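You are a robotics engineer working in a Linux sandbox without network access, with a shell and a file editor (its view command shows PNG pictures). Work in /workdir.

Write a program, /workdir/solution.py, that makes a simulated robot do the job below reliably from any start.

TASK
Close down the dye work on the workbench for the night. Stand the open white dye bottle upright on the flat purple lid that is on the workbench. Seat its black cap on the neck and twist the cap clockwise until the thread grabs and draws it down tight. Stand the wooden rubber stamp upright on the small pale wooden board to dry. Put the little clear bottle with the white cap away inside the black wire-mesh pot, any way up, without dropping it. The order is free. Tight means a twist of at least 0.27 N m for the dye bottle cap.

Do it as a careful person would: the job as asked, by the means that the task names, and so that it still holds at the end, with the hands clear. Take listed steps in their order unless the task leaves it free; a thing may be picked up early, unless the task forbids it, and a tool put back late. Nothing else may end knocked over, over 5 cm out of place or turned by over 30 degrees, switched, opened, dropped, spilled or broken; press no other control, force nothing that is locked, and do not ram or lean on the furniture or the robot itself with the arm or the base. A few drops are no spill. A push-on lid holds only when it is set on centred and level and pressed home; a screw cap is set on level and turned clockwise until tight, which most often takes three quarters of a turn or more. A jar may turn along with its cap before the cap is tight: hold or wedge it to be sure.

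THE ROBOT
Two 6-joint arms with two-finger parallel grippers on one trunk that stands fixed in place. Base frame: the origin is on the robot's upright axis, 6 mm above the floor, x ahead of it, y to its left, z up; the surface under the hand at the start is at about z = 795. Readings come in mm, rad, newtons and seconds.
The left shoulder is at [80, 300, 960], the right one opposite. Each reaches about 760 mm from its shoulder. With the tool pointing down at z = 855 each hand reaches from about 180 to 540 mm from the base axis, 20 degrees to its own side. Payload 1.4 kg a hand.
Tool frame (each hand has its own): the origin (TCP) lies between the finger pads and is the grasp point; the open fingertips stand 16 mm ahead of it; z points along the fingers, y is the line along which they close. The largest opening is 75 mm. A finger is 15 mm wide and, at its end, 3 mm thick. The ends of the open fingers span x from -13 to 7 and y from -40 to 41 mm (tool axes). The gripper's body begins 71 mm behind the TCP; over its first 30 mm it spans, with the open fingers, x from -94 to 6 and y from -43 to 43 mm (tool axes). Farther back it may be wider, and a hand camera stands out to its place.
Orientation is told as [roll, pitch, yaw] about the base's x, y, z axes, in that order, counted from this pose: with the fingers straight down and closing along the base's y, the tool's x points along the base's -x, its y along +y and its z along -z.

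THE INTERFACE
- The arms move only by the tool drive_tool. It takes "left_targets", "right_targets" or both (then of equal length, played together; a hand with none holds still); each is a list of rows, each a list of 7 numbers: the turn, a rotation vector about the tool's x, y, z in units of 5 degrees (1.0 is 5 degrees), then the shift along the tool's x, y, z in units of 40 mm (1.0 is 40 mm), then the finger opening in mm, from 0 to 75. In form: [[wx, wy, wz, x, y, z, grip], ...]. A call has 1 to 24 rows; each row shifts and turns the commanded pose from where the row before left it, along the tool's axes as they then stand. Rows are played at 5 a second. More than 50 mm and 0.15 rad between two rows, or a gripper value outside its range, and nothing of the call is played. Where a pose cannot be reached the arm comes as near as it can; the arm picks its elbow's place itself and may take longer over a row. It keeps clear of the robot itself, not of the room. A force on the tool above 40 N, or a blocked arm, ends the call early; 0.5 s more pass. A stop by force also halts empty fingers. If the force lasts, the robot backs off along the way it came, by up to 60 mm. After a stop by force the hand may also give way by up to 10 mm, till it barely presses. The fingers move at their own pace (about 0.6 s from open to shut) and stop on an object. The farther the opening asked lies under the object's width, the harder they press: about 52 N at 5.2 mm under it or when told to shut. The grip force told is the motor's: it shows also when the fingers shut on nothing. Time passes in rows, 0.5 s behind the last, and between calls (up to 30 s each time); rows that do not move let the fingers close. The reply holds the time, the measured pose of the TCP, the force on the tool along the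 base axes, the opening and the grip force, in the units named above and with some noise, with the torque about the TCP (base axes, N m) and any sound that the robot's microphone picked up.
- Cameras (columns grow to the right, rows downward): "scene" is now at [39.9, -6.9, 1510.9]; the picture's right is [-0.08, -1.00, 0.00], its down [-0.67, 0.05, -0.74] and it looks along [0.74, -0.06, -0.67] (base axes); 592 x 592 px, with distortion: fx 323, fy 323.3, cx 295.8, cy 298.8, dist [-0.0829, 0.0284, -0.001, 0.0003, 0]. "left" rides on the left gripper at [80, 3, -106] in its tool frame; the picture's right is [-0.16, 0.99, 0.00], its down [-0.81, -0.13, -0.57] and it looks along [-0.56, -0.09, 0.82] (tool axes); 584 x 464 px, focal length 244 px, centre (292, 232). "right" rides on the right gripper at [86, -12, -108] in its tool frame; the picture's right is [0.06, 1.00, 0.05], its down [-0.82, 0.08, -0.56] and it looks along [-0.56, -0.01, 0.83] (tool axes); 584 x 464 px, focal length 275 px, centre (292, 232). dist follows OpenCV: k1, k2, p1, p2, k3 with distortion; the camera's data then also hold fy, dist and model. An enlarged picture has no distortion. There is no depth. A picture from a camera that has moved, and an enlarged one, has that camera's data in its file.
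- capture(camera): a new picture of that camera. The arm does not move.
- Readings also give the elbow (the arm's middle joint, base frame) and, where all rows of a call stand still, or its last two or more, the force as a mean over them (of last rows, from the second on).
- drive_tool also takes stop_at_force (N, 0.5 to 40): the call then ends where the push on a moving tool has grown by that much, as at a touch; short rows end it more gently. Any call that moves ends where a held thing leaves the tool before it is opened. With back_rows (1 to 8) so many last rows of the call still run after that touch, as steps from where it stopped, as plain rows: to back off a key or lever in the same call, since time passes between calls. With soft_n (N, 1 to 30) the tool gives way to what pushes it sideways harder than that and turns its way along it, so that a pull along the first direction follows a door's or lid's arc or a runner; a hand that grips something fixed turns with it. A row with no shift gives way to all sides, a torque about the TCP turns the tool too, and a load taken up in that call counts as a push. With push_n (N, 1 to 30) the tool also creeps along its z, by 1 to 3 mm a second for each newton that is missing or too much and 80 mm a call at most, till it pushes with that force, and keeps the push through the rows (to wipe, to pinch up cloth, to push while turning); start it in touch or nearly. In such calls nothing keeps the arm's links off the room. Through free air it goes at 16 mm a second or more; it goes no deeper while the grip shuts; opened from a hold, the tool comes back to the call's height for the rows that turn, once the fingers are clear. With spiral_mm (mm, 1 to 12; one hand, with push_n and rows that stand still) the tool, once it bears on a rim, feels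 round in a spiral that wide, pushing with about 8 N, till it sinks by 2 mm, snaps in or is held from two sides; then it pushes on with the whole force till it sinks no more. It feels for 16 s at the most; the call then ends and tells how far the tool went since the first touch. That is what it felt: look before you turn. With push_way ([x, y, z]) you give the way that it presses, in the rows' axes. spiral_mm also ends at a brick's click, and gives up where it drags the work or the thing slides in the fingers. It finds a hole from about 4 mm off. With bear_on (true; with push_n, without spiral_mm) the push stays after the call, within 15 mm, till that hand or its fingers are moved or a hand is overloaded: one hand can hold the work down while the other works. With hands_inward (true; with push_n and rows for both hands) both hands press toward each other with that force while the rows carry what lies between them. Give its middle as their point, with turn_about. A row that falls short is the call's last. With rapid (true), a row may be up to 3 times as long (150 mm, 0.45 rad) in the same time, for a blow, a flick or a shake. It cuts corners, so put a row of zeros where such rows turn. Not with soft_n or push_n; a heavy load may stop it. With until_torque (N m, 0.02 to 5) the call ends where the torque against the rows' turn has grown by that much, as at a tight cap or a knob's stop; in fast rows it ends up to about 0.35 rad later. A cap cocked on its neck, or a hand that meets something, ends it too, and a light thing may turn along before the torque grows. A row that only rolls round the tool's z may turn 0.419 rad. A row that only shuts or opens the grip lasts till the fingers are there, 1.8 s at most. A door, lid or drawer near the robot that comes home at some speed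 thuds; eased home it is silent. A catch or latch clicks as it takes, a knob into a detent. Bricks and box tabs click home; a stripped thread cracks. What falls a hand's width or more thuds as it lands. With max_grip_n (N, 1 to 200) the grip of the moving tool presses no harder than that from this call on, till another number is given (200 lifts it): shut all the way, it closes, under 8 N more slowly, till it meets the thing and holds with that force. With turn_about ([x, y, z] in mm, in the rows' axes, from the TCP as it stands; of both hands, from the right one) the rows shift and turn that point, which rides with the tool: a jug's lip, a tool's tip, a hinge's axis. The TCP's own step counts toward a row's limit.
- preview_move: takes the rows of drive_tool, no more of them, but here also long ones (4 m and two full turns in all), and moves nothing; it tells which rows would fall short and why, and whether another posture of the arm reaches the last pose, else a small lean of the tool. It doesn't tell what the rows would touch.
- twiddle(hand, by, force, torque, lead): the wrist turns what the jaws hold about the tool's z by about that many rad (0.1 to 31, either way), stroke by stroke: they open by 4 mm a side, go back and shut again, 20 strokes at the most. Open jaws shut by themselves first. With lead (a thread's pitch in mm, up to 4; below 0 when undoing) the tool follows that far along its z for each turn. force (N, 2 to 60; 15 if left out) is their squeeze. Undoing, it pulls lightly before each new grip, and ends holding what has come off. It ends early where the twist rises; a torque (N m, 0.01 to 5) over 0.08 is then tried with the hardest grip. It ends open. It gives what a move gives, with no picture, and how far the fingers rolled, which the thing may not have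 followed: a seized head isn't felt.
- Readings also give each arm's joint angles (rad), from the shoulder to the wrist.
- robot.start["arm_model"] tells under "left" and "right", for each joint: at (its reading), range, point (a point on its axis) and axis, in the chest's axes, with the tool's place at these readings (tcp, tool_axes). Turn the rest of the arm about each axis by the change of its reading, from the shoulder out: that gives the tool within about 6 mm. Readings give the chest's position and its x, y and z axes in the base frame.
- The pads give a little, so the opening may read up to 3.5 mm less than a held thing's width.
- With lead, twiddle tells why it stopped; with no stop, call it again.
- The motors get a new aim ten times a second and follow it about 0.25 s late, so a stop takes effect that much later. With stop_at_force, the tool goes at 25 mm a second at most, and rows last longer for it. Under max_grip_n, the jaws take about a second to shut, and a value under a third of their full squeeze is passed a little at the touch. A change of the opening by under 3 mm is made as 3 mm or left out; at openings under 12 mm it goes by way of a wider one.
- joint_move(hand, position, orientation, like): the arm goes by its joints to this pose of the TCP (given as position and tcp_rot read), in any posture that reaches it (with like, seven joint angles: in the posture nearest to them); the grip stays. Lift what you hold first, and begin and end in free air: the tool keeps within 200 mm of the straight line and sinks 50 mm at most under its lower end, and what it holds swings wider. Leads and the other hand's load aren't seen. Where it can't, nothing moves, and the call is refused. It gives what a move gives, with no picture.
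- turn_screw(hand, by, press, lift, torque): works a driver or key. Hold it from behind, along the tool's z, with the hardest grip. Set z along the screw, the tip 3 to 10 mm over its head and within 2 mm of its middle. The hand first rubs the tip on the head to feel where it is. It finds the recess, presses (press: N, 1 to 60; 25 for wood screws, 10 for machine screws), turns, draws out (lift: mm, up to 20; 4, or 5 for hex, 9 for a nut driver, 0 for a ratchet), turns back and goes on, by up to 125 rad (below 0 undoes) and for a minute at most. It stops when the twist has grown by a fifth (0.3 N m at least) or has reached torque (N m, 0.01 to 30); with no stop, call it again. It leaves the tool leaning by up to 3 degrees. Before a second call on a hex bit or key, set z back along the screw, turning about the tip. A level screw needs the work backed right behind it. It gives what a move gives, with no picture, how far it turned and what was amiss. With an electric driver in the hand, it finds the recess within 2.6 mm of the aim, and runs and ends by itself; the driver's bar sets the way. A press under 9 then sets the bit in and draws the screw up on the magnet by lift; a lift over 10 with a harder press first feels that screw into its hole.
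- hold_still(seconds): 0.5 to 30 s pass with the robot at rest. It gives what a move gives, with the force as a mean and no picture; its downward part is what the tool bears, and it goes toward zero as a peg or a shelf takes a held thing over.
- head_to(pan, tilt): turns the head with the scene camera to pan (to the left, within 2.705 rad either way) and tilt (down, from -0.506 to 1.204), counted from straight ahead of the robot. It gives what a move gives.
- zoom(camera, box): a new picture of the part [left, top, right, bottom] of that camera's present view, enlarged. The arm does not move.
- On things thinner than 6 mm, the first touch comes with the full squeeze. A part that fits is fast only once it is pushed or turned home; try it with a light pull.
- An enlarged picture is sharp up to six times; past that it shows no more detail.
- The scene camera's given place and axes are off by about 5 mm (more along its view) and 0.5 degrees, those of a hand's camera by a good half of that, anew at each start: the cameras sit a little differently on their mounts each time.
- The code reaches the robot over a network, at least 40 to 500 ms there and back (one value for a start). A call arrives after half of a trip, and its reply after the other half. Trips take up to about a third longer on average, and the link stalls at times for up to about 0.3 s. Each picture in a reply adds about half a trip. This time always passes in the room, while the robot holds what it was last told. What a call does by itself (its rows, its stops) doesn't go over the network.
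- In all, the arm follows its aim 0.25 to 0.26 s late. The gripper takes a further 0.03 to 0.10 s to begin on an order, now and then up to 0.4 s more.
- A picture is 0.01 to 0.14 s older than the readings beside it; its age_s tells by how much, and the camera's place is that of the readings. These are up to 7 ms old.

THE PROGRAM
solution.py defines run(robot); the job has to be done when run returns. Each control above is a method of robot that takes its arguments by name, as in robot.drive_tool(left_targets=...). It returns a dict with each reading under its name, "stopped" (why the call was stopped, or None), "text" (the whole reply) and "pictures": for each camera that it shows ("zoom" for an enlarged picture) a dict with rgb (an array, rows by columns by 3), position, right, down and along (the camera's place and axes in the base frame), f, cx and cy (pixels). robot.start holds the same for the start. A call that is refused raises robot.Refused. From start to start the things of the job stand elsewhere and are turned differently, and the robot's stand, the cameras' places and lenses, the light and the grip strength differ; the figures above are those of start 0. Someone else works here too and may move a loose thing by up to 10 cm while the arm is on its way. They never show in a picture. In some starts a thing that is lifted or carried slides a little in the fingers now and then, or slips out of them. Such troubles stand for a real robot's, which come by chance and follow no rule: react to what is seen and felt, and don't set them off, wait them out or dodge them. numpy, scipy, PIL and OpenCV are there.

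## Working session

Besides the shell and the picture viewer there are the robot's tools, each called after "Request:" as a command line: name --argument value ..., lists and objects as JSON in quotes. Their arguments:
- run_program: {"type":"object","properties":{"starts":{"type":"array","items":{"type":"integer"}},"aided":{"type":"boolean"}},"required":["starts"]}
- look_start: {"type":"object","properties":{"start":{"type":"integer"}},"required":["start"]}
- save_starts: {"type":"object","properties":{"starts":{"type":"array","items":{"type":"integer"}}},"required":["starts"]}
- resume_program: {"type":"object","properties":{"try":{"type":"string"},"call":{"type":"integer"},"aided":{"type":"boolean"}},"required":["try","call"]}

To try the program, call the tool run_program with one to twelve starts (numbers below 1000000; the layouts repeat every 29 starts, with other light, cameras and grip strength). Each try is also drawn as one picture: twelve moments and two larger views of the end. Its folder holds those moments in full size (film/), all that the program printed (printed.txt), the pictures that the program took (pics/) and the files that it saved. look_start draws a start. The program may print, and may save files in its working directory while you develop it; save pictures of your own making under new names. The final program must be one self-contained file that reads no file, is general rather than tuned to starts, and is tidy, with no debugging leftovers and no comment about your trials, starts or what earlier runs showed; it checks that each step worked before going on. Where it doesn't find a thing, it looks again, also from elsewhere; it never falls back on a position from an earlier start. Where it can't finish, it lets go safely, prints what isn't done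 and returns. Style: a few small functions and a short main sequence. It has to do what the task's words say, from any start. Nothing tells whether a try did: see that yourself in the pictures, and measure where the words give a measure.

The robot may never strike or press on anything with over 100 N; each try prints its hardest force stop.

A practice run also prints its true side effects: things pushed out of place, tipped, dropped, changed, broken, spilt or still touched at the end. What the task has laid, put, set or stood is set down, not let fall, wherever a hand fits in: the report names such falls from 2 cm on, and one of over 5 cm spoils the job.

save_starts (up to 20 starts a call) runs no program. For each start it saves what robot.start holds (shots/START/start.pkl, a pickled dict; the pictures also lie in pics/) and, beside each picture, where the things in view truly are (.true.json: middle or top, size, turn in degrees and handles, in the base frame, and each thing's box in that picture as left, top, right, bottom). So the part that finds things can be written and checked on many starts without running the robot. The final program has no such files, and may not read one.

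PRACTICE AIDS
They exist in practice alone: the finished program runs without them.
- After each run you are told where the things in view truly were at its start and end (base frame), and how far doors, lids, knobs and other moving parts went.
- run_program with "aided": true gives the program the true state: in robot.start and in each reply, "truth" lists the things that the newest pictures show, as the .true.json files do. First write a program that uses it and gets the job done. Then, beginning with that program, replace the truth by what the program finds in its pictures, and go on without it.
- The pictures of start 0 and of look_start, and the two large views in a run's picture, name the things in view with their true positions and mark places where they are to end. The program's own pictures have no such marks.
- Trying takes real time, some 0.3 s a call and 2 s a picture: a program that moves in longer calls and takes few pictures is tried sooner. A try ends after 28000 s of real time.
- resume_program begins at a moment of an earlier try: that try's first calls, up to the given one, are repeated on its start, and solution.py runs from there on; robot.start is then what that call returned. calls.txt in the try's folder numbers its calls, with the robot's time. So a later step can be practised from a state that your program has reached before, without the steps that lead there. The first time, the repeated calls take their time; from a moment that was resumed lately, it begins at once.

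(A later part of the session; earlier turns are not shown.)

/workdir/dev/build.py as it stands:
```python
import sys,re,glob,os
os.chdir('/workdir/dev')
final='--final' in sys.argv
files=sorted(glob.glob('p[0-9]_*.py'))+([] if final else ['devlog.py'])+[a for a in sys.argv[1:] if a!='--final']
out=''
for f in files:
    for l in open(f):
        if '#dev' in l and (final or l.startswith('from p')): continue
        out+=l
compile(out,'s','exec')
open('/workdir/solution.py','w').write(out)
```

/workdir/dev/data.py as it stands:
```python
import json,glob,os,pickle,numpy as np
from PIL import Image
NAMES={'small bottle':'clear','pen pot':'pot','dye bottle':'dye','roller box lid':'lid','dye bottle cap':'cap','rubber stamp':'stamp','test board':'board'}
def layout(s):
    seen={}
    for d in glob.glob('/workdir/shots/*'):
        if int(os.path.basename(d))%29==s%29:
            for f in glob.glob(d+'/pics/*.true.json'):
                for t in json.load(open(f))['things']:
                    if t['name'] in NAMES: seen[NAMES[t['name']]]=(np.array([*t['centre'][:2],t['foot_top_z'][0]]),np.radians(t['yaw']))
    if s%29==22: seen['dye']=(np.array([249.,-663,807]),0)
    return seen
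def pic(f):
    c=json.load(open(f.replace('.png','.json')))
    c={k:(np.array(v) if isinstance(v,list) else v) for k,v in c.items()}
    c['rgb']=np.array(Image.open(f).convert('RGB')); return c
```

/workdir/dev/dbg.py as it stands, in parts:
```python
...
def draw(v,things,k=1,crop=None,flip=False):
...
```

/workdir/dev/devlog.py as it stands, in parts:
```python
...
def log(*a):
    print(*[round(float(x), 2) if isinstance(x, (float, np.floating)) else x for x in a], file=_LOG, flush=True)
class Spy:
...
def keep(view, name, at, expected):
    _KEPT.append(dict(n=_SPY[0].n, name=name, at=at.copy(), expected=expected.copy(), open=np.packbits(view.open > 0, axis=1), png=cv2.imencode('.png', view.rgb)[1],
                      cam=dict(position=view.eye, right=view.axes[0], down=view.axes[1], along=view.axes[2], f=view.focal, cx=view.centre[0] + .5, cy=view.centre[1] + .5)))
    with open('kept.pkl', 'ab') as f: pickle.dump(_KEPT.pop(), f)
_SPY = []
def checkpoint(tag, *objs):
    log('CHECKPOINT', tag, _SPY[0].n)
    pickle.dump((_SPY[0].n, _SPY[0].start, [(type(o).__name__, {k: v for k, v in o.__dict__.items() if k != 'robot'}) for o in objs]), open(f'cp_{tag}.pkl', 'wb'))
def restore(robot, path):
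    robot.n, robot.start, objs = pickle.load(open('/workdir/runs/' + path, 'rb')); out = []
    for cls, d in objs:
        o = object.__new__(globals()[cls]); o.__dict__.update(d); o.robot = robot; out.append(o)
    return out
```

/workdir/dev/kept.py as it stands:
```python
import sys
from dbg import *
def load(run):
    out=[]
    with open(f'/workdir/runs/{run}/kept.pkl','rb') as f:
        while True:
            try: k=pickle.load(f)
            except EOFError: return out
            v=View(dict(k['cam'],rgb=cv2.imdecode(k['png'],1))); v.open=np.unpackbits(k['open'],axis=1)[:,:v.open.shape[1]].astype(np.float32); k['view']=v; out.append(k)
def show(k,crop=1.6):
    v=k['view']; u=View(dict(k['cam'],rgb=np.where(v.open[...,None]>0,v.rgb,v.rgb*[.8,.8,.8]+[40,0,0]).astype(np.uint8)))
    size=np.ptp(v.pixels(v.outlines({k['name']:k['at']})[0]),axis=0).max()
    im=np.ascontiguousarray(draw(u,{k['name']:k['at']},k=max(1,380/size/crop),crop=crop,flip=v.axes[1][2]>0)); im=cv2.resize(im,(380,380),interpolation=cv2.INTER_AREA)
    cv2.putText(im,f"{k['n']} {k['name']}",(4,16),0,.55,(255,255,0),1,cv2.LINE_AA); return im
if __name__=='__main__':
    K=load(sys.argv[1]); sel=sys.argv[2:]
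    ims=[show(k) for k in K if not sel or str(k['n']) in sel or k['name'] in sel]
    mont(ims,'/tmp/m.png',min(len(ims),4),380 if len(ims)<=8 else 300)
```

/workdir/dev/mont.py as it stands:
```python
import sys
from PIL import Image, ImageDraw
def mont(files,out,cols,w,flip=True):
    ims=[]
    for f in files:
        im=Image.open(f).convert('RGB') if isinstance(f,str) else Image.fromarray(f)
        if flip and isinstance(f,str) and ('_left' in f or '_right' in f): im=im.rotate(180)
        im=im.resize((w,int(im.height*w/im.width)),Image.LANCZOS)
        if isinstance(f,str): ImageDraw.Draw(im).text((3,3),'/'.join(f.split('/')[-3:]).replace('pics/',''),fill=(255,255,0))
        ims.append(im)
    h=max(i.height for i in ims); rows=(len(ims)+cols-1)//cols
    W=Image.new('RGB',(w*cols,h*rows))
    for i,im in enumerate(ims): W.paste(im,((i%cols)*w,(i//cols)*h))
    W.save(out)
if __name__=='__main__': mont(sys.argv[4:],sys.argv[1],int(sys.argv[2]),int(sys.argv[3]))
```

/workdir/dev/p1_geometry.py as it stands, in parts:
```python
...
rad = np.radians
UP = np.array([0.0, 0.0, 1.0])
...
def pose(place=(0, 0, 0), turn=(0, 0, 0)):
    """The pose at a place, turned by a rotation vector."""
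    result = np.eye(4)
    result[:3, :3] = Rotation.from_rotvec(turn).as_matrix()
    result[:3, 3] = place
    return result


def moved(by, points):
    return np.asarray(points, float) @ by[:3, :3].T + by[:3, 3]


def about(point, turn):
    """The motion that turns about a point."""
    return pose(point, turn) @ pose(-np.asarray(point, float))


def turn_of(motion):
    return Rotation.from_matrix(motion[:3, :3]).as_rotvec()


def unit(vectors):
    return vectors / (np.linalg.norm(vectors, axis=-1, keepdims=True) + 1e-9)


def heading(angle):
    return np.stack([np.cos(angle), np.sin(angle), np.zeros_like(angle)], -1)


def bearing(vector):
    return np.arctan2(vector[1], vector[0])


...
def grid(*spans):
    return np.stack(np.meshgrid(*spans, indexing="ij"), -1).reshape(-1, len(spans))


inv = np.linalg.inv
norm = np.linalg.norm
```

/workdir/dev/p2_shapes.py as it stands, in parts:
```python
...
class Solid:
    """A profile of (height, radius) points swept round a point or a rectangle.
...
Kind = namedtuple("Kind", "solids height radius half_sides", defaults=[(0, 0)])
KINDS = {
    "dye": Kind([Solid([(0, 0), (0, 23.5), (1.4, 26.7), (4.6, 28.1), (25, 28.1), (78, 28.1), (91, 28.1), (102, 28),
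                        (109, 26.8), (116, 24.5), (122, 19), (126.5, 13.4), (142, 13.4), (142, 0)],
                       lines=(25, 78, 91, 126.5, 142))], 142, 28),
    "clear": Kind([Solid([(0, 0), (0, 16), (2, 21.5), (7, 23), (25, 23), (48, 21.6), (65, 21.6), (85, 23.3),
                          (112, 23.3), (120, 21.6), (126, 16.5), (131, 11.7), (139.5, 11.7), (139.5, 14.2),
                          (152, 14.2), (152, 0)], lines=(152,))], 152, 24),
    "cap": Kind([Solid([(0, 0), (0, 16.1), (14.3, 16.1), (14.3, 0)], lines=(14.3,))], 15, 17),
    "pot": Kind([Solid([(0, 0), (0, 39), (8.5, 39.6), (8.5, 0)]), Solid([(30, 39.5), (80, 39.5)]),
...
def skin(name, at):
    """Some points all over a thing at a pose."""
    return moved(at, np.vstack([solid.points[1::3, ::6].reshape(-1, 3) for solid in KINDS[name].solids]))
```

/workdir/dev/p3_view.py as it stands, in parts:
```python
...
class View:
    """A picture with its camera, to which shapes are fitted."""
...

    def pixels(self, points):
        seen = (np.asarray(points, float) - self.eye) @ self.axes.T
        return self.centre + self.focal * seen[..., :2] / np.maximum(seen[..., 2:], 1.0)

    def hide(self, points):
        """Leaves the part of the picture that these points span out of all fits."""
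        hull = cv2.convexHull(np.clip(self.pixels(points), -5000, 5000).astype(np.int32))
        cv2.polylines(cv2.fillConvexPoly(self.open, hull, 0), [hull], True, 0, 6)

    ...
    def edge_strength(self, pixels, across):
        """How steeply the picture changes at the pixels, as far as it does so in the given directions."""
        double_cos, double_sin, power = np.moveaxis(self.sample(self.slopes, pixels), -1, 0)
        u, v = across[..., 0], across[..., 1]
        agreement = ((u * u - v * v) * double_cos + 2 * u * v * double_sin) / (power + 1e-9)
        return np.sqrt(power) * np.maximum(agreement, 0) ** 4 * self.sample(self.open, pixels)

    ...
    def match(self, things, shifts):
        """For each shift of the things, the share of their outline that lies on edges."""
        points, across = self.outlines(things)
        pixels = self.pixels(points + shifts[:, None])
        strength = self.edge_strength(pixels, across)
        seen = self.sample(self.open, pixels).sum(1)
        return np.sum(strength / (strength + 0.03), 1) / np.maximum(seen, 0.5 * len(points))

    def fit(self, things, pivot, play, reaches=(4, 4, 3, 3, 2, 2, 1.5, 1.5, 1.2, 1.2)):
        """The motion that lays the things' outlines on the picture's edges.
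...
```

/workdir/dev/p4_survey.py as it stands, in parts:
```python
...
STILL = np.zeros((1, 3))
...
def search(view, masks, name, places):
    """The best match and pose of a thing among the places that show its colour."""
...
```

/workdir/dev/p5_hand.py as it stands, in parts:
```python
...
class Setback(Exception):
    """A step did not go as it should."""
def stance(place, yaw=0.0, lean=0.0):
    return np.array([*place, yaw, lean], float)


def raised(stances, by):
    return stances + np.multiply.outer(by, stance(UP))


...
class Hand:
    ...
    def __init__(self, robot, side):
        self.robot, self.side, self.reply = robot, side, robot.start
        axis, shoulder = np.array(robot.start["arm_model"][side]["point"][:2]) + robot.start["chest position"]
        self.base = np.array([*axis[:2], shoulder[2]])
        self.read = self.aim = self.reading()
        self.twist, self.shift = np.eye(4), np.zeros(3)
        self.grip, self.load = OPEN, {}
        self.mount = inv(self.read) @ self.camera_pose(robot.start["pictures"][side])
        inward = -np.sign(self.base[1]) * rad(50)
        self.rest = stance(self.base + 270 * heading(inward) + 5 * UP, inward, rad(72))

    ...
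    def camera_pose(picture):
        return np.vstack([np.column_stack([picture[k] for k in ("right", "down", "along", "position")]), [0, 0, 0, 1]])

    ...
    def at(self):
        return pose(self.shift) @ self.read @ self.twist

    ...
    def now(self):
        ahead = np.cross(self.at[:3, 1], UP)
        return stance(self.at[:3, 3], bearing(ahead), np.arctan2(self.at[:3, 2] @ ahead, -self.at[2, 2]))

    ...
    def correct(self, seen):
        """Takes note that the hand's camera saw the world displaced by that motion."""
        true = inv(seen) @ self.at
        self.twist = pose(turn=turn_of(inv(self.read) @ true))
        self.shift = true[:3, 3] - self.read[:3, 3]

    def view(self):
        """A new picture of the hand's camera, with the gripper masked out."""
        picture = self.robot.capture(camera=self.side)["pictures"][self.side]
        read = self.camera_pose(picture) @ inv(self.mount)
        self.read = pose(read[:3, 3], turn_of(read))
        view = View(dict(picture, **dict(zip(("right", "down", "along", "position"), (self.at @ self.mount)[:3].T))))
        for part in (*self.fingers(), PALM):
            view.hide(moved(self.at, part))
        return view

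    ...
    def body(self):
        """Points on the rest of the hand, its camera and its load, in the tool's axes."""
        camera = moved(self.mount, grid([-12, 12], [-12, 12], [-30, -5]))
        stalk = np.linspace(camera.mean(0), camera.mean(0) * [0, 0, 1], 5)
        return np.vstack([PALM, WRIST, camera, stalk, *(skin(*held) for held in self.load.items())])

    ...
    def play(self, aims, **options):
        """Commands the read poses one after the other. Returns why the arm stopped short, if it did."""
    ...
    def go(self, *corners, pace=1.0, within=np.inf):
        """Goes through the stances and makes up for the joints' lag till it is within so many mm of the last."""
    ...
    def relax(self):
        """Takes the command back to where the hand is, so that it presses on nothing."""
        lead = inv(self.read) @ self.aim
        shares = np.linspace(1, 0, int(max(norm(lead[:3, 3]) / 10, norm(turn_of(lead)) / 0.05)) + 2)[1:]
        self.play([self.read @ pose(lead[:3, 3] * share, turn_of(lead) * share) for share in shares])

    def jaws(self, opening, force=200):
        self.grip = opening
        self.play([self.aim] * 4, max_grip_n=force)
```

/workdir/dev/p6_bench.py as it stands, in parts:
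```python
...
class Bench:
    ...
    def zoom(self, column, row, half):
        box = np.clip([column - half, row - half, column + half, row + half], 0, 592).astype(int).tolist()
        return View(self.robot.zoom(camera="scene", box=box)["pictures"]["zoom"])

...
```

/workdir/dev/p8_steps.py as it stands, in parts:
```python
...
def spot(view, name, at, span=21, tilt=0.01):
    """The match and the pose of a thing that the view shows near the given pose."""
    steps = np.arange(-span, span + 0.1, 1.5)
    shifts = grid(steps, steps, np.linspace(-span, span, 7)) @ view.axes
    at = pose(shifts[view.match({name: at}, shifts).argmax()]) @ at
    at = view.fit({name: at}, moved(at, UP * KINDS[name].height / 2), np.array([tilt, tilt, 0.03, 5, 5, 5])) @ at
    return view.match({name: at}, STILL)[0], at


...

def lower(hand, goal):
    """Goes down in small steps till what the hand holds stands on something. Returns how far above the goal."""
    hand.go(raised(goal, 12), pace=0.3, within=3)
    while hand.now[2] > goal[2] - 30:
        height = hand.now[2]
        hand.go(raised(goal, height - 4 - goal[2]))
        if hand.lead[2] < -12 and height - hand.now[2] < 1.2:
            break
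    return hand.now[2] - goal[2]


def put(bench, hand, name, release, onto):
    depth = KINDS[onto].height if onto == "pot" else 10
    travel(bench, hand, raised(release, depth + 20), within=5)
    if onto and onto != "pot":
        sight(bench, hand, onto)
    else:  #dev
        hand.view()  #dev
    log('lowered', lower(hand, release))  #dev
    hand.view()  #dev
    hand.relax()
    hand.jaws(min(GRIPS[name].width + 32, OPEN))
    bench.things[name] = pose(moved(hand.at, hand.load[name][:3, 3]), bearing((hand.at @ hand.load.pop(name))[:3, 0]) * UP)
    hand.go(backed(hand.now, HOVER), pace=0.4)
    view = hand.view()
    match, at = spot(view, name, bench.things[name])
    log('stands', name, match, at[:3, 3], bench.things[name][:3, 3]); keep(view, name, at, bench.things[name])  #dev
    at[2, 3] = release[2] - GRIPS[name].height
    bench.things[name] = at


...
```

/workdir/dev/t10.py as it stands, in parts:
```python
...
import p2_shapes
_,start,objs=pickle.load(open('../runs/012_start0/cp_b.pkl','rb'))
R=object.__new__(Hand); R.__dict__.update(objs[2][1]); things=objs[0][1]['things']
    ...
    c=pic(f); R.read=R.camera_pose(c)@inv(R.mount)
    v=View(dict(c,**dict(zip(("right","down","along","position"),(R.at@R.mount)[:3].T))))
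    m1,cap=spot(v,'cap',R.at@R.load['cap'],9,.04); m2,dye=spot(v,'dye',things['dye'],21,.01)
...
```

View /tmp/m.png

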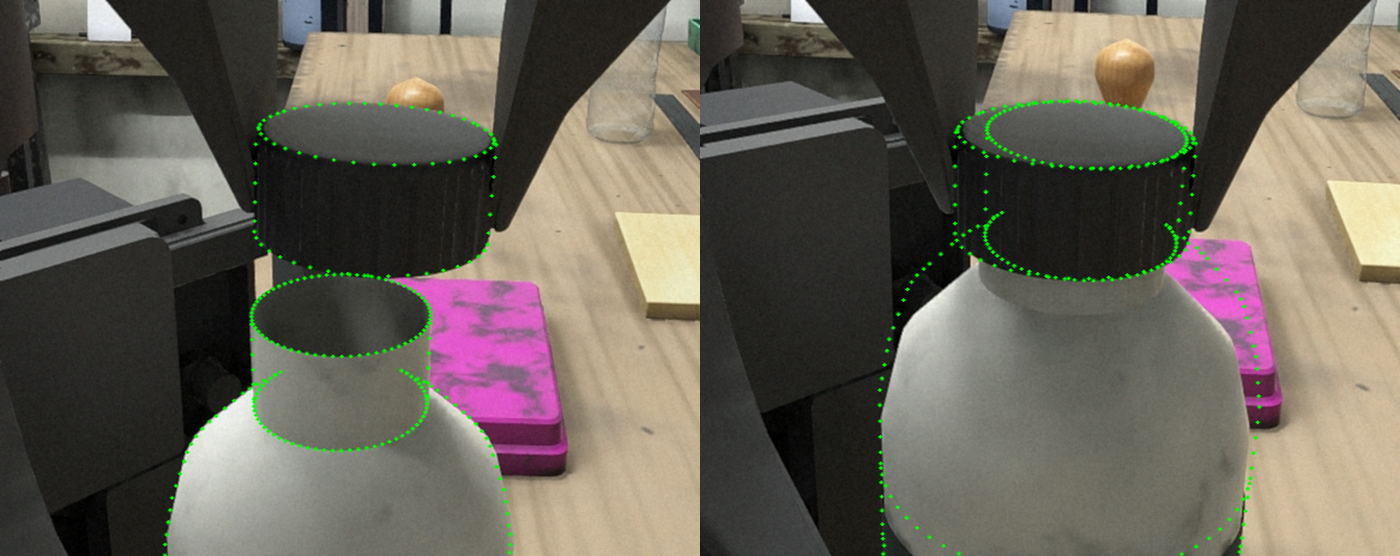

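```bash
cd /workdir/dev && cat > t11.py <<'EOF'
from dbg import *
import builtins; builtins.log=print
from p8_steps import *
_,start,objs=pickle.load(open('../runs/012_start0/cp_b.pkl','rb'))
R=object.__new__(Hand); R.__dict__.update(objs[2][1]); things=objs[0][1]['things']
al=sorted(glob.glob('../runs/013_start0/pics/*.png')); fs=[f for f in al if 'zoom' in f][-4:]
tru=[[4,-3,957],[0,-1,954],[0,-1,953],[1,0,935]]
KINDS['cap']=Kind([Solid([(0,0),(0,16.2),(13.6,16.2),(14.4,15.8),(14.8,15),(14.8,0)],lines=(14.4,))],15,17)
def V(f):
    c=pic(f); R.read=R.camera_pose(c)@inv(R.mount)
    return View(dict(c,**dict(zip(("right","down","along","position"),(R.at@R.mount)[:3].T))))
for f,t in zip(fs,tru):
    w=V(al[al.index(f)-1]); v=V(f)
    m1,cap=spot(v,'cap',R.at@R.load['cap'],9,.04); cap=v.fit({'cap':cap},cap[:3,3],np.array([.04,.04,.01,5,5,5]))@cap
    P=moved(cap,KINDS['cap'].solids[0].points.reshape(-1,3)); w.hide(P); v.hide(P)
    m2,dye=spot(w,'dye',things['dye'],21,.03); dye=w.fit({'dye':dye},moved(dye,100*UP),np.array([.04,.04,.01,5,5,5]))@dye
    print('wide',round(m2,2),cap[:3,3]-moved(dye,142*UP),np.array(t)-[0,0,937+7.5],np.degrees(dye[:2,2]),'dist',norm(cap[:3,3]-v.eye).round(1))
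    dye=pose(cap[:3,3]-(np.array(t)-[0,0,944.5])-moved(dye,142*UP))@dye
    for h0,r0 in ((142,13.2),(126.5,13.2)):
        best=(0,)
        for h in np.arange(h0-2,h0+2,.1):
            for r in np.arange(r0-1,r0+1,.05):
                a=np.linspace(-2.9,2.9,60)*(1 if h0==142 else .5)+bearing(v.eye-dye[:3,3]); ring=moved(dye,h*UP)+r*heading(a)@pose(turn=np.cross(UP,dye[:3,2]))[:3,:3].T
                px=v.pixels(ring); ac=unit(np.gradient(px,axis=0)[:,::-1]*[1,-1]); sh=np.arange(-8,8.1,.5)[:,None,None]*[1,0]
                s=v.edge_strength(px+sh,ac); s=(s/(s+.05)).mean(1); best=max(best,(s.max().round(3),round(h,2),round(r,2),s.argmax()))
        print('   ',[float(b) for b in best])
EOF
python3 t11.py
```

```text
wide 0.64 [ 3.25 -6.47 15.94] [ 4.  -3.  12.5] [-2.44  1.56] dist 146.7
    [0.663, 140.2, 13.1, 13.0]
    [0.579, 125.4, 13.1, 9.0]
wide 0.65 [-1.23 -4.76 11.81] [ 0.  -1.   9.5] [-2.31  1.52] dist 146.3
    [0.621, 141.4, 13.05, 8.0]
    [0.468, 126.5, 12.95, 6.0]
wide 0.66 [-1.01 -3.81 10.27] [ 0.  -1.   8.5] [-2.28  1.38] dist 146.7
    [0.603, 141.3, 13.1, 9.0]
    [0.438, 126.4, 13.1, 7.0]
wide 0.63 [-0.39 -3.92 -7.16] [ 1.   0.  -9.5] [-1.53  1.63] dist 146.6
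    [0.0, 143.9, 14.15, 0.0]
    [0.384, 126.2, 13.0, 3.0]
```

```bash
cd /workdir/dev && python3 - <<'EOF'
s=open('p2_shapes.py').read()
s=s.replace('''Solid([(0, 0), (0, 16.1), (14.3, 16.1), (14.3, 0)], lines=(14.3,))], 15, 17)''','''Solid([(0, 0), (0, 16.4), (13.8, 16.4), (14.6, 16), (15, 15.2), (15, 0)], lines=(14.6,))], 15, 17)''')
s=s.replace("(126.5, 13.4), (142, 13.4)","(126.5, 13.2), (142, 13.2)")
s=s.replace('"""Some points all','"""Points all').replace("solid.points[1::3, ::6]","solid.points")
open('p2_shapes.py','w').write(s)
s=open('p5_hand.py').read()
s=s.replace("*(skin(*held) for held","*(skin(*held)[::23] for held")
s=s.replace('''    def view(self):
        """A new picture of the hand's camera, with the gripper masked out."""
        picture = self.robot.capture(camera=self.side)["pictures"][self.side]
''','''    def view(self, close_to=None):
        """A new picture of the hand's camera, with the gripper masked out: whole, or enlarged round a point."""
        if close_to is None:
            picture = self.robot.capture(camera=self.side)["pictures"][self.side]
        else:
            seen = moved(inv(self.at @ self.mount), close_to)
            middle = np.clip(self.focal * seen[:2] / seen[2], [-190, -150], [190, 150]) + [292, 232]
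            box = (np.tile(middle, 2) + [-97, -77, 97, 77]).astype(int).tolist()
            picture = self.robot.zoom(camera=self.side, box=box)["pictures"]["zoom"]
''').replace('''        inward = -np''','''        self.focal = robot.start["pictures"][side]["f"]
        inward = -np''')
open('p5_hand.py','w').write(s)
s=open('p8_steps.py').read()
s=s.replace('''def lower(hand, goal):''','''def lower(hand, goal, step=4):''').replace('''    hand.go(raised(goal, 12), pace=0.3, within=3)
''','').replace("height - 4 - goal[2]","height - step - goal[2]").replace("< 1.2:","< 0.3 * step:").replace('''    log('lowered',''','''    hand.go(raised(release, 12), pace=0.3, within=3)
    log('lowered',''')
s=s.replace('''    at = view.fit({name: at}, moved(at, UP * KINDS[name].height / 2), np.array([tilt, tilt, 0.03, 5, 5, 5])) @ at
''','''    for _ in range(2):
        at = view.fit({name: at}, moved(at, UP * KINDS[name].height / 2), np.array([tilt, tilt, 0.03, 5, 5, 5])) @ at
''')
s+='''

def cap_offset(bench, hand, cap):
    """How the rim of the cap, which is near the given pose, lies from the dye bottle's mouth."""
    view, mouth = hand.view(close_to=cap[:3, 3] - 18 * UP), KINDS["dye"].height * UP
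    cap_match, cap = spot(view, "cap", cap, 12, 0.04)
    keep(view, 'cap', cap, cap)  #dev
    view.hide(skin("cap", cap))
    dye_match, dye = spot(view, "dye", bench.things["dye"], 18, 0.03)
    keep(view, 'dye', dye, bench.things["dye"]); T = _SPY[0].truth  #dev
    log('OFFSET', cap_match, dye_match, cap[:3, 3] - moved(dye, mouth), 'true', T and np.subtract(T['cap']['centre'], T['dye']['centre']) - 78.5 * UP, 'yaw', np.degrees(hand.now[3]), 'corr', moved(dye, mouth) - moved(bench.things["dye"], mouth))  #dev
    offset = cap[:3, 3] - moved(dye, mouth)
    hand.correct(pose(moved(dye, mouth) - moved(bench.things["dye"], mouth)))
    return offset


def seat_cap(bench, hand):
    for _ in range(8):
        offset = cap_offset(bench, hand, hand.at @ hand.load["cap"])
        if offset[2] < -5:
            return
        centred = hand.now - stance(offset)
        if norm(offset[:2]) > 1.2 or offset[2] > 10:
            hand.go(raised(centred, 5), within=0.8)
        else:
            lower(hand, centred, step=2.5)
    raise Setback("the cap does not go onto the neck")
'''
open('p8_steps.py','w').write(s)
EOF
cat > exp4.py <<'EOF'

def run(robot):
    robot=Spy(robot); bench,L,R=restore(robot,'012_start0/cp_b.pkl'); R.focal=275
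    def tr(z=False):
        v=R.view(); c,d=robot.truth['cap'],robot.truth['dye']
        log('T  cap',c['centre'],c['yaw'],c['tilt'],'dye',d['centre'],d['yaw'],d['tilt'],'lead',R.lead,np.degrees(turn_of(R.aim@inv(R.read))),'RT',R.reply['right_torque'],'LT',R.reply['left_torque'][2],'yaw',np.degrees(R.now[3]))
    g=R.now
    seat_cap(bench,R)
    for k in range(8):
        s=R.now; centre=s[:3]+4*heading(s[3])
        a=R.aim; st=R.play([about(centre-R.shift,rad(-4*k)*UP)@a for k in range(1,23)],until_torque=.5); tr()
        if st: log('STOP',st); break
        R.relax(); R.jaws(60); R.go(stance(centre-4*heading(g[3]),*g[3:]),within=2); cap_offset(bench,R,R.at@R.load['cap']); R.jaws(0,30); R.play([pose([0,0,-10])@R.aim]*2)
    checkpoint('c',bench,L,R)
    for j in range(12):
        a=R.aim; st=R.play([about(centre-R.shift,rad(-1.5*k)*UP)@a for k in (1,2,3,3,3)]); tr()
EOF
python3 build.py exp4.py
```

```text
(no output)
```

Request:
resume_program --try "012_start0" --call 82 --aided true

```text
start 0: the program ran to its end; ended at 242 s after 92 calls; force stops 0; side effects: dye bottle is still touched; dye bottle/cap is still touched; picture: runs/015_start0/film.png
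truly, at the start (base frame, mm): small bottle middle [729.0, 253.0, 869.0], turned -104.0 degrees; pen pot middle [593.0, -400.0, 843.0], turned -153.0 degrees; dye bottle middle [655.0, -167.0, 865.0], turned 178.0 degrees; roller box lid middle [549.0, -62.0, 804.0], turned 80.0 degrees; rubber stamp middle [566.0, 117.0, 833.0], turned -135.0 degrees; test board middle [693.0, 32.0, 799.0], turned -10.0 degrees; dye bottle cap middle [581.0, -191.0, 802.0], turned 19.0 degrees; bottle cap middle [729.0, 253.0, 940.0], turned -104.0 degrees; 19 mm leather strap middle [745.0, -77.0, 796.0], its own corners [[716.0, -205.0, 796.0], [718.0, -516.0, 796.0], [809.0, 359.0, 796.0], [742.0, 41.0, 796.0]], 100% lying open
truly, at the end (base frame, mm): small bottle middle [729.0, 253.0, 869.0], turned -104.0 degrees; pen pot middle [593.0, -400.0, 843.0], turned -153.0 degrees; dye bottle middle [497.0, -279.0, 866.0], turned 167.0 degrees; roller box lid middle [549.0, -62.0, 804.0], turned 80.0 degrees; rubber stamp middle [566.0, 117.0, 833.0], turned -135.0 degrees; test board middle [693.0, 32.0, 799.0], turned -10.0 degrees; dye bottle cap middle [497.0, -279.0, 932.0], turned -127.0 degrees; 19 mm leather strap middle [745.0, -77.0, 796.0], its own corners [[716.0, -205.0, 796.0], [718.0, -516.0, 796.0], [809.0, 359.0, 796.0], [742.0, 41.0, 796.0]], 100% lying open; 19 mm leather strap middle [777.0, -65.0, 796.0], its own corners [[745.0, -219.0, 796.0], [749.0, -504.0, 796.0], [840.0, 371.0, 796.0], [821.0, 372.0, 796.0]], 100% lying open; sanding block middle [853.0, -239.0, 803.0], turned 78.0 degrees; sponge middle [841.0, -394.0, 811.0]; 19 mm leather strap middle [808.0, -54.0, 796.0], its own corners [[773.0, -233.0, 796.0], [780.0, -493.0, 796.0], [870.0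, 383.0, 796.0], [851.0, 384.0, 796.0]], 100% lying open; wooden edge slicker middle [920.0, -256.0, 807.0], turned 86.0 degrees; dye roller middle [902.0, -87.0, 816.0], turned to -0.0 degrees (shut 0.0, open 360.0)
truly, parts that move: dye roller turns from 0 (shut) to 360 (open) degrees: -0 at the start, -0 to -0 on the way, -0 at the end
```

```bash
cd /workdir && cat > dev/lg <<'EOF'
#!/bin/sh
grep -E "$2" /workdir/runs/$1/log.txt | sed 's/  */ /g; s/\[ /[/g; s/\.0\([],]\)/\1/g; s/,//g' | cut -c1-${3:-220}
EOF
chmod +x dev/lg; dev/lg 015_start0 "^T |STOP|CHECK|heard|OFFSET"
```

```text
OFFSET 0.78 0.63 [3.4 -4.6 15.1] true [4. -3. 12.5] yaw 79.28 corr [-0.7 2. 0.1]
OFFSET 0.49 0.52 [-0.6 -6.5 6.7] true [0. 1. 0.5] yaw 79.1 corr [-0.4 1.6 0.4]
OFFSET 0.62 0.53 [1.5 7.7 1. ] true [1. 7. 0.5] yaw 79.23 corr [-0.1 0.6 0.4]
OFFSET 0.68 0.57 [-0.8 -0.3 5.1] true [-1. 1. 3.5] yaw 79.29 corr [0.3 -0.7 -0.4]
OFFSET 0.79 0.53 [-0.1 -2.7 -7.6] true [1. 0. -9.5] yaw 79.13 corr [0.7 2.2 -0.8]
T cap [502 -276 934] 59.0 0 dye [502 -276 866] 169.0 0 lead [-0.1 6.8 -13. ] [1.2 1.1 -0.4] RT [-0.05 0.28 0.11] LT -0.1 yaw -8.39
OFFSET 0.75 0.49 [-0.6 -3.7 -8. ] true [0. -1. -10.5] yaw 79.19 corr [0.9 -1.8 0.3]
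T cap [502 -276 933] -30.0 1 dye [502 -276 866] 169.0 0 lead [-6.6 0.3 -8.9] [-0.7 1.9 -0.1] RT [0.36 0.06 0.12] LT -0.04 yaw -8.6
OFFSET 0.8 0.48 [-0.5 -3.2 -9.3] true [0. 0. -11.5] yaw 79.01 corr [-0.5 0.1 0.1]
T cap [502 -275 933] -116.0 1 dye [502 -276 866] 169.0 1 lead [-6.3 -0.4 -10.1] [-0.3 1.8 -1.6] RT [0.37 -0.02 0.55] LT -0.39 yaw -6.93
OFFSET 0.79 0.46 [-0.3 -3. -10.4] true [-1. 1. -12.5] yaw 78.53 corr [-0.5 0.3 0.2]
T cap [501 -276 932] -124.0 1 dye [501 -276 866] 168.0 1 lead [0.2 -0.3 -0. ] [0.1 -0.1 0.1] RT [0.13 0.09 -0.09] LT 0.11 yaw 68.38
STOP stopped in row 4 (right hand): the torque grew by the amount asked; the commanded pose is now the measured one
CHECKPOINT c 150
T cap [500 -276 932] -125.0 1 dye [501 -276 866] 168.0 1 lead [0. -0.2 -0.1] [-0. 0.1 -2.1] RT [-0.06 0 0.62] LT -0.36 yaw 66.06
T cap [501 -276 932] -125.0 1 dye [501 -276 866] 168.0 1 lead [0.1 0.1 -0.3] [0.3 0.5 -2. ] RT [0.05 0.05 0.59] LT -0.36 yaw 61.44
T cap [501 -276 932] -126.0 1 dye [501 -276 866] 168.0 1 lead [-0.4 -0.4 -0.3] [0.3 0.7 -2.8] RT [0.04 0 0.7] LT -0.43 yaw 57.7
T cap [500 -276 932] -126.0 1 dye [501 -277 866] 168.0 1 lead [-0.8 -0.8 -0.4] [0.6 0.8 -3.3] RT [0.06 0.15 0.76] LT -0.51 yaw 53.76
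T cap [500 -276 932] -126.0 1 dye [500 -277 866] 167.0 1 lead [-1.2 -1.2 -0.5] [0.6 1. -3.5] RT [0.02 0.06 0.89] LT -0.55 yaw 49.47
T cap [500 -276 932] -126.0 1 dye [500 -277 866] 167.0 1 lead [-2.4 -1.3 -0.4] [0.5 1.1 -3.1] RT [0.03 0.16 0.76] LT -0.25 yaw 44.55
T cap [500 -276 932] -126.0 1 dye [500 -277 866] 167.0 1 lead [-3.4 -1.7 -0.4] [0.7 0.9 -4. ] RT [0.03 0.02 0.85] LT -0.51 yaw 40.92
T cap [500 -276 932] -126.0 1 dye [500 -277 866] 167.0 1 lead [-5.4 -1.6 -0.5] [0.5 1.2 -3.2] RT [0.01 0.08 0.57] LT -0.21 yaw 35.63
T cap [499 -276 932] -126.0 1 dye [500 -277 866] 167.0 1 lead [-6.7 -1.9 -0.4] [0.6 1.4 -3.5] RT [0.02 0.02 0.65] LT -0.34 yaw 31.39
T cap [499 -277 932] -126.0 1 dye [499 -277 866] 167.0 1 lead [-7.8 -1.6 -0.5] [0.5 1.5 -3. ] RT [0.02 0.07 0.49] LT -0.2 yaw 26.36
T cap [498 -278 932] -126.0 1 dye [498 -278 866] 167.0 1 lead [-8.9 -1. -0.7] [0.5 1.5 -2.2] RT [0.1 -0.01 0.43] LT -0.33 yaw 21.08
T cap [497 -279 932] -127.0 1 dye [497 -279 866] 167.0 1 lead [-8.9 0.4 -0.5] [0.7 1.4 -2.1] RT [0.09 -0.06 0.55] LT -0.41 yaw 16.53
```

```bash
cd /workdir/dev && cat > t12.py <<'EOF'
from kept import *
K=load(sys.argv[1]); K=[k for k in K if k['view'].focal>500]
ims=[draw(a['view'],{'cap':a['at'],'dye':b['at']},flip=True) for a,b in zip(K[::2],K[1::2])]
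mont([ims[int(i)] for i in sys.argv[2:]],'/tmp/m.png',2,640)
EOF
python3 t12.py 015_start0 0 1 2 6
```

```text
(no output)
```

View /tmp/m.png

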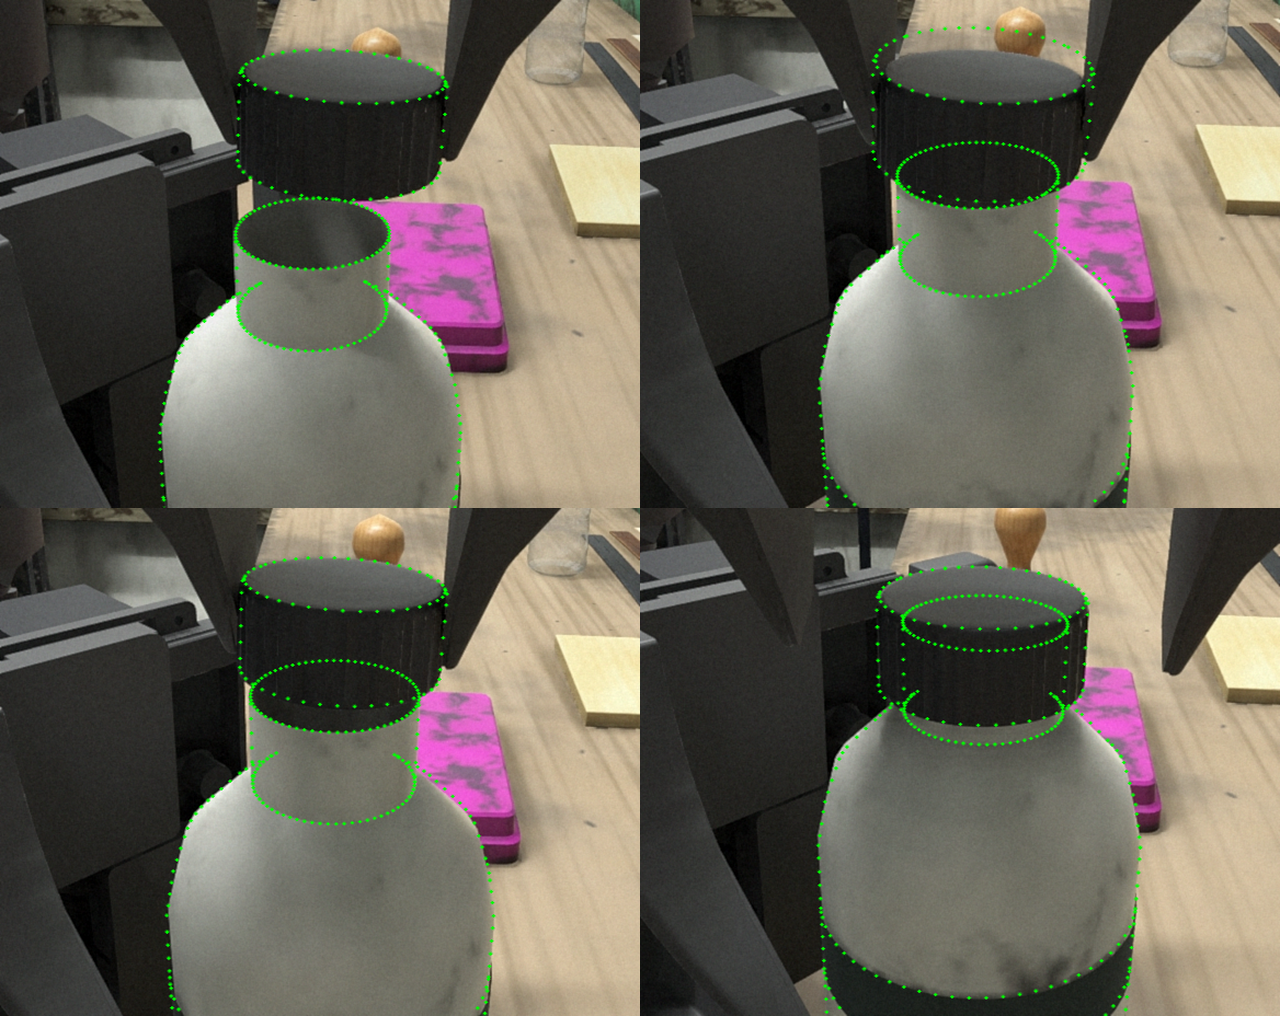

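```bash
cd /workdir/dev && python3 - <<'EOF'
s=open('p3_view.py').read()
s=s.replace('''    def pixels(self''','''    def reduced(self, times):
        """The same view with fewer pixels."""
        rgb, mask = (cv2.resize(a, None, fx=1 / times, fy=1 / times, interpolation=cv2.INTER_AREA) for a in (self.rgb, self.open))
        cx, cy = (self.centre + 0.5) / times
        view = View(dict(zip(("right", "down", "along"), self.axes), position=self.eye, rgb=rgb, f=self.focal / times, cx=cx, cy=cy))
        view.open = mask
        return view

    def pixels(self''')
open('p3_view.py','w').write(s)
s=open('p8_steps.py').read()
a=s.index('    steps = np.arange(-span'); b=s.index('    return view.match({name: at}, STILL)[0], at')
s=s[:a]+'''    rough = view.reduced(max(view.focal / norm(at[:3, 3] - view.eye) / 1.3, 1))
    steps = np.arange(-span, span + 0.1, 1.5)
    shifts = grid(steps, steps, np.linspace(-span, span, 7)) @ view.axes
    at = pose(shifts[rough.match({name: at}, shifts).argmax()]) @ at
    for each in (rough, view):
        at = each.fit({name: at}, moved(at, UP * KINDS[name].height / 2), np.array([tilt, tilt, 0.03, 5, 5, 5])) @ at
'''+s[b:]
open('p8_steps.py','w').write(s)
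EOF
cat > t13.py <<'EOF'
from kept import *
import builtins; builtins.log=print
from p8_steps import *
import re
def rows(run):
    K=[k for k in load(run) if k['view'].focal>500]
    L=[l for l in open(f'../runs/{run}/log.txt') if l.startswith('OFFSET')]
    return [(a,b,np.array(re.search(r'true \[(.*?)\]',l).group(1).split(),float)) for a,b,l in zip(K[::2],K[1::2],L)]
D=sum([rows(r) for r in sys.argv[1:]],[])
for prof in (None,[(0, 0), (0, 23.5), (1.4, 26.7), (4.6, 27.9), (25, 28.1), (78, 28.1), (90.6, 28.1),(91,27.8), (102, 27.6),(109, 26.5), (116, 24.2), (122, 18.6), (126.5, 13.1), (142, 13.1), (142, 0)]):
  if prof: KINDS['dye']=Kind([Solid(prof,lines=(25,78,90.6,126.5,142))],142,28)
  for a,b,t in D:
    v=a['view']; op=v.open.copy(); m1,cap=spot(v,'cap',pose(a['at'][:3,3]+[2,-3,2]),12,.04); v.hide(skin('cap',cap)); m2,dye=spot(v,'dye',b['expected'],18,.03); v.open=op
    e=cap[:3,3]-moved(dye,142*UP)-t; f=unit((cap[:3,3]-v.eye)*[1,1,0])
    print(round(m1,2),round(m2,2),'true',t,'err fwd,side,z',np.array([e@f,e@np.cross(UP,f),e[2]]))
EOF
python3 t13.py 015_start0
cat > exp5.py <<'EOF'

def run(robot):
    robot=Spy(robot); bench,L,R=restore(robot,'015_start0/cp_c.pkl')
    def tr(z=False):
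        v=R.view(); c,d=robot.truth['cap'],robot.truth['dye']
        log('T  cap',c['centre'],c['yaw'],c['tilt'],'dye',d['centre'],d['yaw'],d['tilt'],'lead',R.lead,np.degrees(turn_of(R.aim@inv(R.read))),'RT',R.reply['right_torque'],'LT',R.reply['left_torque'][2],'yaw',np.degrees(R.now[3]))
    R.jaws(0,200); s=R.now; centre=s[:3]+4*heading(s[3])
    for j in range(10):
        a=R.aim; st=R.play([about(centre-R.shift,rad(-1.5*k)*UP)@a for k in (1,2,3,3,3)]); tr()
EOF
python3 build.py exp5.py
```

```text
0.69 0.63 true [ 4.  -3.  12.5] err fwd,side,z [-0.26  0.19  2.25]
0.67 0.53 true [0.  1.  0.5] err fwd,side,z [-1.03 -0.32  1.67]
0.62 0.53 true [1.  7.  0.5] err fwd,side,z [ 0.67 -0.5   0.53]
0.59 0.57 true [-1.   1.   3.5] err fwd,side,z [-0.1  -0.34  1.2 ]
0.81 0.53 true [ 1.   0.  -9.5] err fwd,side,z [-1.98  0.81  1.57]
0.78 0.48 true [  0.   -1.  -10.5] err fwd,side,z [-2.47  0.16  2.37]
0.8 0.48 true [  0.    0.  -11.5] err fwd,side,z [-3.29  0.06  2.22]
0.8 0.46 true [ -1.    1.  -12.5] err fwd,side,z [-3.84 -1.16  2.11]
0.69 0.59 true [ 4.  -3.  12.5] err fwd,side,z [1.14 0.19 1.37]
0.67 0.5 true [0.  1.  0.5] err fwd,side,z [ 1.01 -0.39  0.45]
0.62 0.53 true [1.  7.  0.5] err fwd,side,z [ 2.56 -0.5  -0.6 ]
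0.59 0.55 true [-1.   1.   3.5] err fwd,side,z [ 2.01 -0.39 -0.1 ]
0.81 0.49 true [ 1.   0.  -9.5] err fwd,side,z [-0.54  0.76  0.7 ]
0.78 0.46 true [  0.   -1.  -10.5] err fwd,side,z [-0.1   0.23  0.92]
0.8 0.48 true [  0.    0.  -11.5] err fwd,side,z [-1.2   0.16  0.95]
0.8 0.46 true [ -1.    1.  -12.5] err fwd,side,z [-2.26 -0.82  1.06]
```

Request:
resume_program --try "015_start0" --call 150 --aided true

```text
start 0: the program ran to its end; ended at 239 s after 21 calls; force stops 0; side effects: dye bottle is still touched; dye bottle/cap is still touched; picture: runs/016_start0/film.png
truly, at the start (base frame, mm): small bottle middle [729.0, 253.0, 869.0], turned -104.0 degrees; pen pot middle [593.0, -400.0, 843.0], turned -153.0 degrees; dye bottle middle [655.0, -167.0, 865.0], turned 178.0 degrees; roller box lid middle [549.0, -62.0, 804.0], turned 80.0 degrees; rubber stamp middle [566.0, 117.0, 833.0], turned -135.0 degrees; test board middle [693.0, 32.0, 799.0], turned -10.0 degrees; dye bottle cap middle [581.0, -191.0, 802.0], turned 19.0 degrees; bottle cap middle [729.0, 253.0, 940.0], turned -104.0 degrees; 19 mm leather strap middle [745.0, -77.0, 796.0], its own corners [[716.0, -205.0, 796.0], [718.0, -516.0, 796.0], [809.0, 359.0, 796.0], [742.0, 41.0, 796.0]], 100% lying open
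truly, at the end (base frame, mm): small bottle middle [729.0, 253.0, 869.0], turned -104.0 degrees; pen pot middle [593.0, -400.0, 843.0], turned -153.0 degrees; dye bottle middle [493.0, -273.0, 866.0], turned 149.0 degrees; roller box lid middle [549.0, -62.0, 804.0], turned 80.0 degrees; rubber stamp middle [566.0, 117.0, 833.0], turned -135.0 degrees; test board middle [693.0, 32.0, 799.0], turned -10.0 degrees; dye bottle cap middle [493.0, -271.0, 933.0], turned -145.0 degrees; 19 mm leather strap middle [745.0, -77.0, 796.0], its own corners [[716.0, -205.0, 796.0], [718.0, -516.0, 796.0], [809.0, 359.0, 796.0], [742.0, 41.0, 796.0]], 100% lying open; 19 mm leather strap middle [777.0, -65.0, 796.0], its own corners [[745.0, -219.0, 796.0], [749.0, -504.0, 796.0], [840.0, 371.0, 796.0], [821.0, 372.0, 796.0]], 100% lying open; sanding block middle [853.0, -239.0, 803.0], turned 78.0 degrees; sponge middle [841.0, -394.0, 811.0]; 19 mm leather strap middle [808.0, -54.0, 796.0], its own corners [[773.0, -233.0, 796.0], [780.0, -493.0, 796.0], [870.0, 383.0, 796.0], [851.0, 384.0, 796.0]], 100% lying open; wooden edge slicker middle [920.0, -256.0, 807.0], turned 86.0 degrees; dye roller middle [902.0, -87.0, 816.0], turned to -0.0 degrees (shut 0.0, open 360.0)
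truly, parts that move: dye roller turns from 0 (shut) to 360 (open) degrees: -0 at the start, -0 to -0 on the way, -0 at the end
```

```bash
cd /workdir && dev/lg 016_start0 "^T |STOP|CHECK|heard|OFFSET"
```

```text
T cap [500 -276 932] -126.0 1 dye [500 -277 866] 168.0 1 lead [0.8 -0.5 -0. ] [0.1 0.2 -2.2] RT [0.11 0.26 0.89] LT -0.43 yaw 66.14
T cap [497 -275 933] -129.0 2 dye [498 -277 866] 165.0 1 lead [2.4 -1. -0.3] [0.6 0.5 -3.6] RT [-0.02 0.18 1.17] LT -0.56 yaw 63.04
T cap [498 -275 933] -129.0 1 dye [498 -277 866] 165.0 1 lead [2.2 -1. -0.5] [0.4 0.4 -3.6] RT [-0.05 -0.07 0.84] LT -0.78 yaw 58.53
T cap [498 -275 933] -129.0 2 dye [498 -277 866] 165.0 2 lead [1.4 -1. -0.7] [0.7 0.8 -4.5] RT [0.06 0.02 1.07] LT -0.84 yaw 54.95
T cap [498 -275 933] -130.0 2 dye [498 -277 866] 164.0 2 lead [1.2 -1.1 -0.6] [0.9 0.8 -5. ] RT [0 -0.03 1.17] LT -0.91 yaw 50.94
T cap [498 -275 933] -130.0 2 dye [498 -277 866] 164.0 2 lead [0.6 -1.5 -0.5] [1.3 0.9 -5.7] RT [0.06 0.14 1.42] LT -0.9 yaw 47.14
T cap [496 -275 933] -133.0 1 dye [496 -277 866] 161.0 1 lead [0.9 -2. -0.4] [0.8 0.5 -4.5] RT [-0.22 0 0.83] LT -0.7 yaw 41.46
T cap [495 -274 933] -138.0 1 dye [495 -275 866] 155.0 1 lead [0.8 -2.7 -0.2] [0.6 0. -3.7] RT [-0.01 0.01 0.75] LT -0.81 yaw 36.16
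T cap [495 -273 933] -141.0 1 dye [494 -274 866] 154.0 1 lead [1.3 -3.1 -0.7] [0.9 0.1 -5.5] RT [-0.07 0.01 1.15] LT -1.02 yaw 33.49
T cap [493 -271 933] -145.0 1 dye [493 -273 866] 149.0 1 lead [2. -3.9 -0.4] [1.1 -0.2 -5.8] RT [-0.07 -0.09 1.11] LT -1.04 yaw 29.24
```

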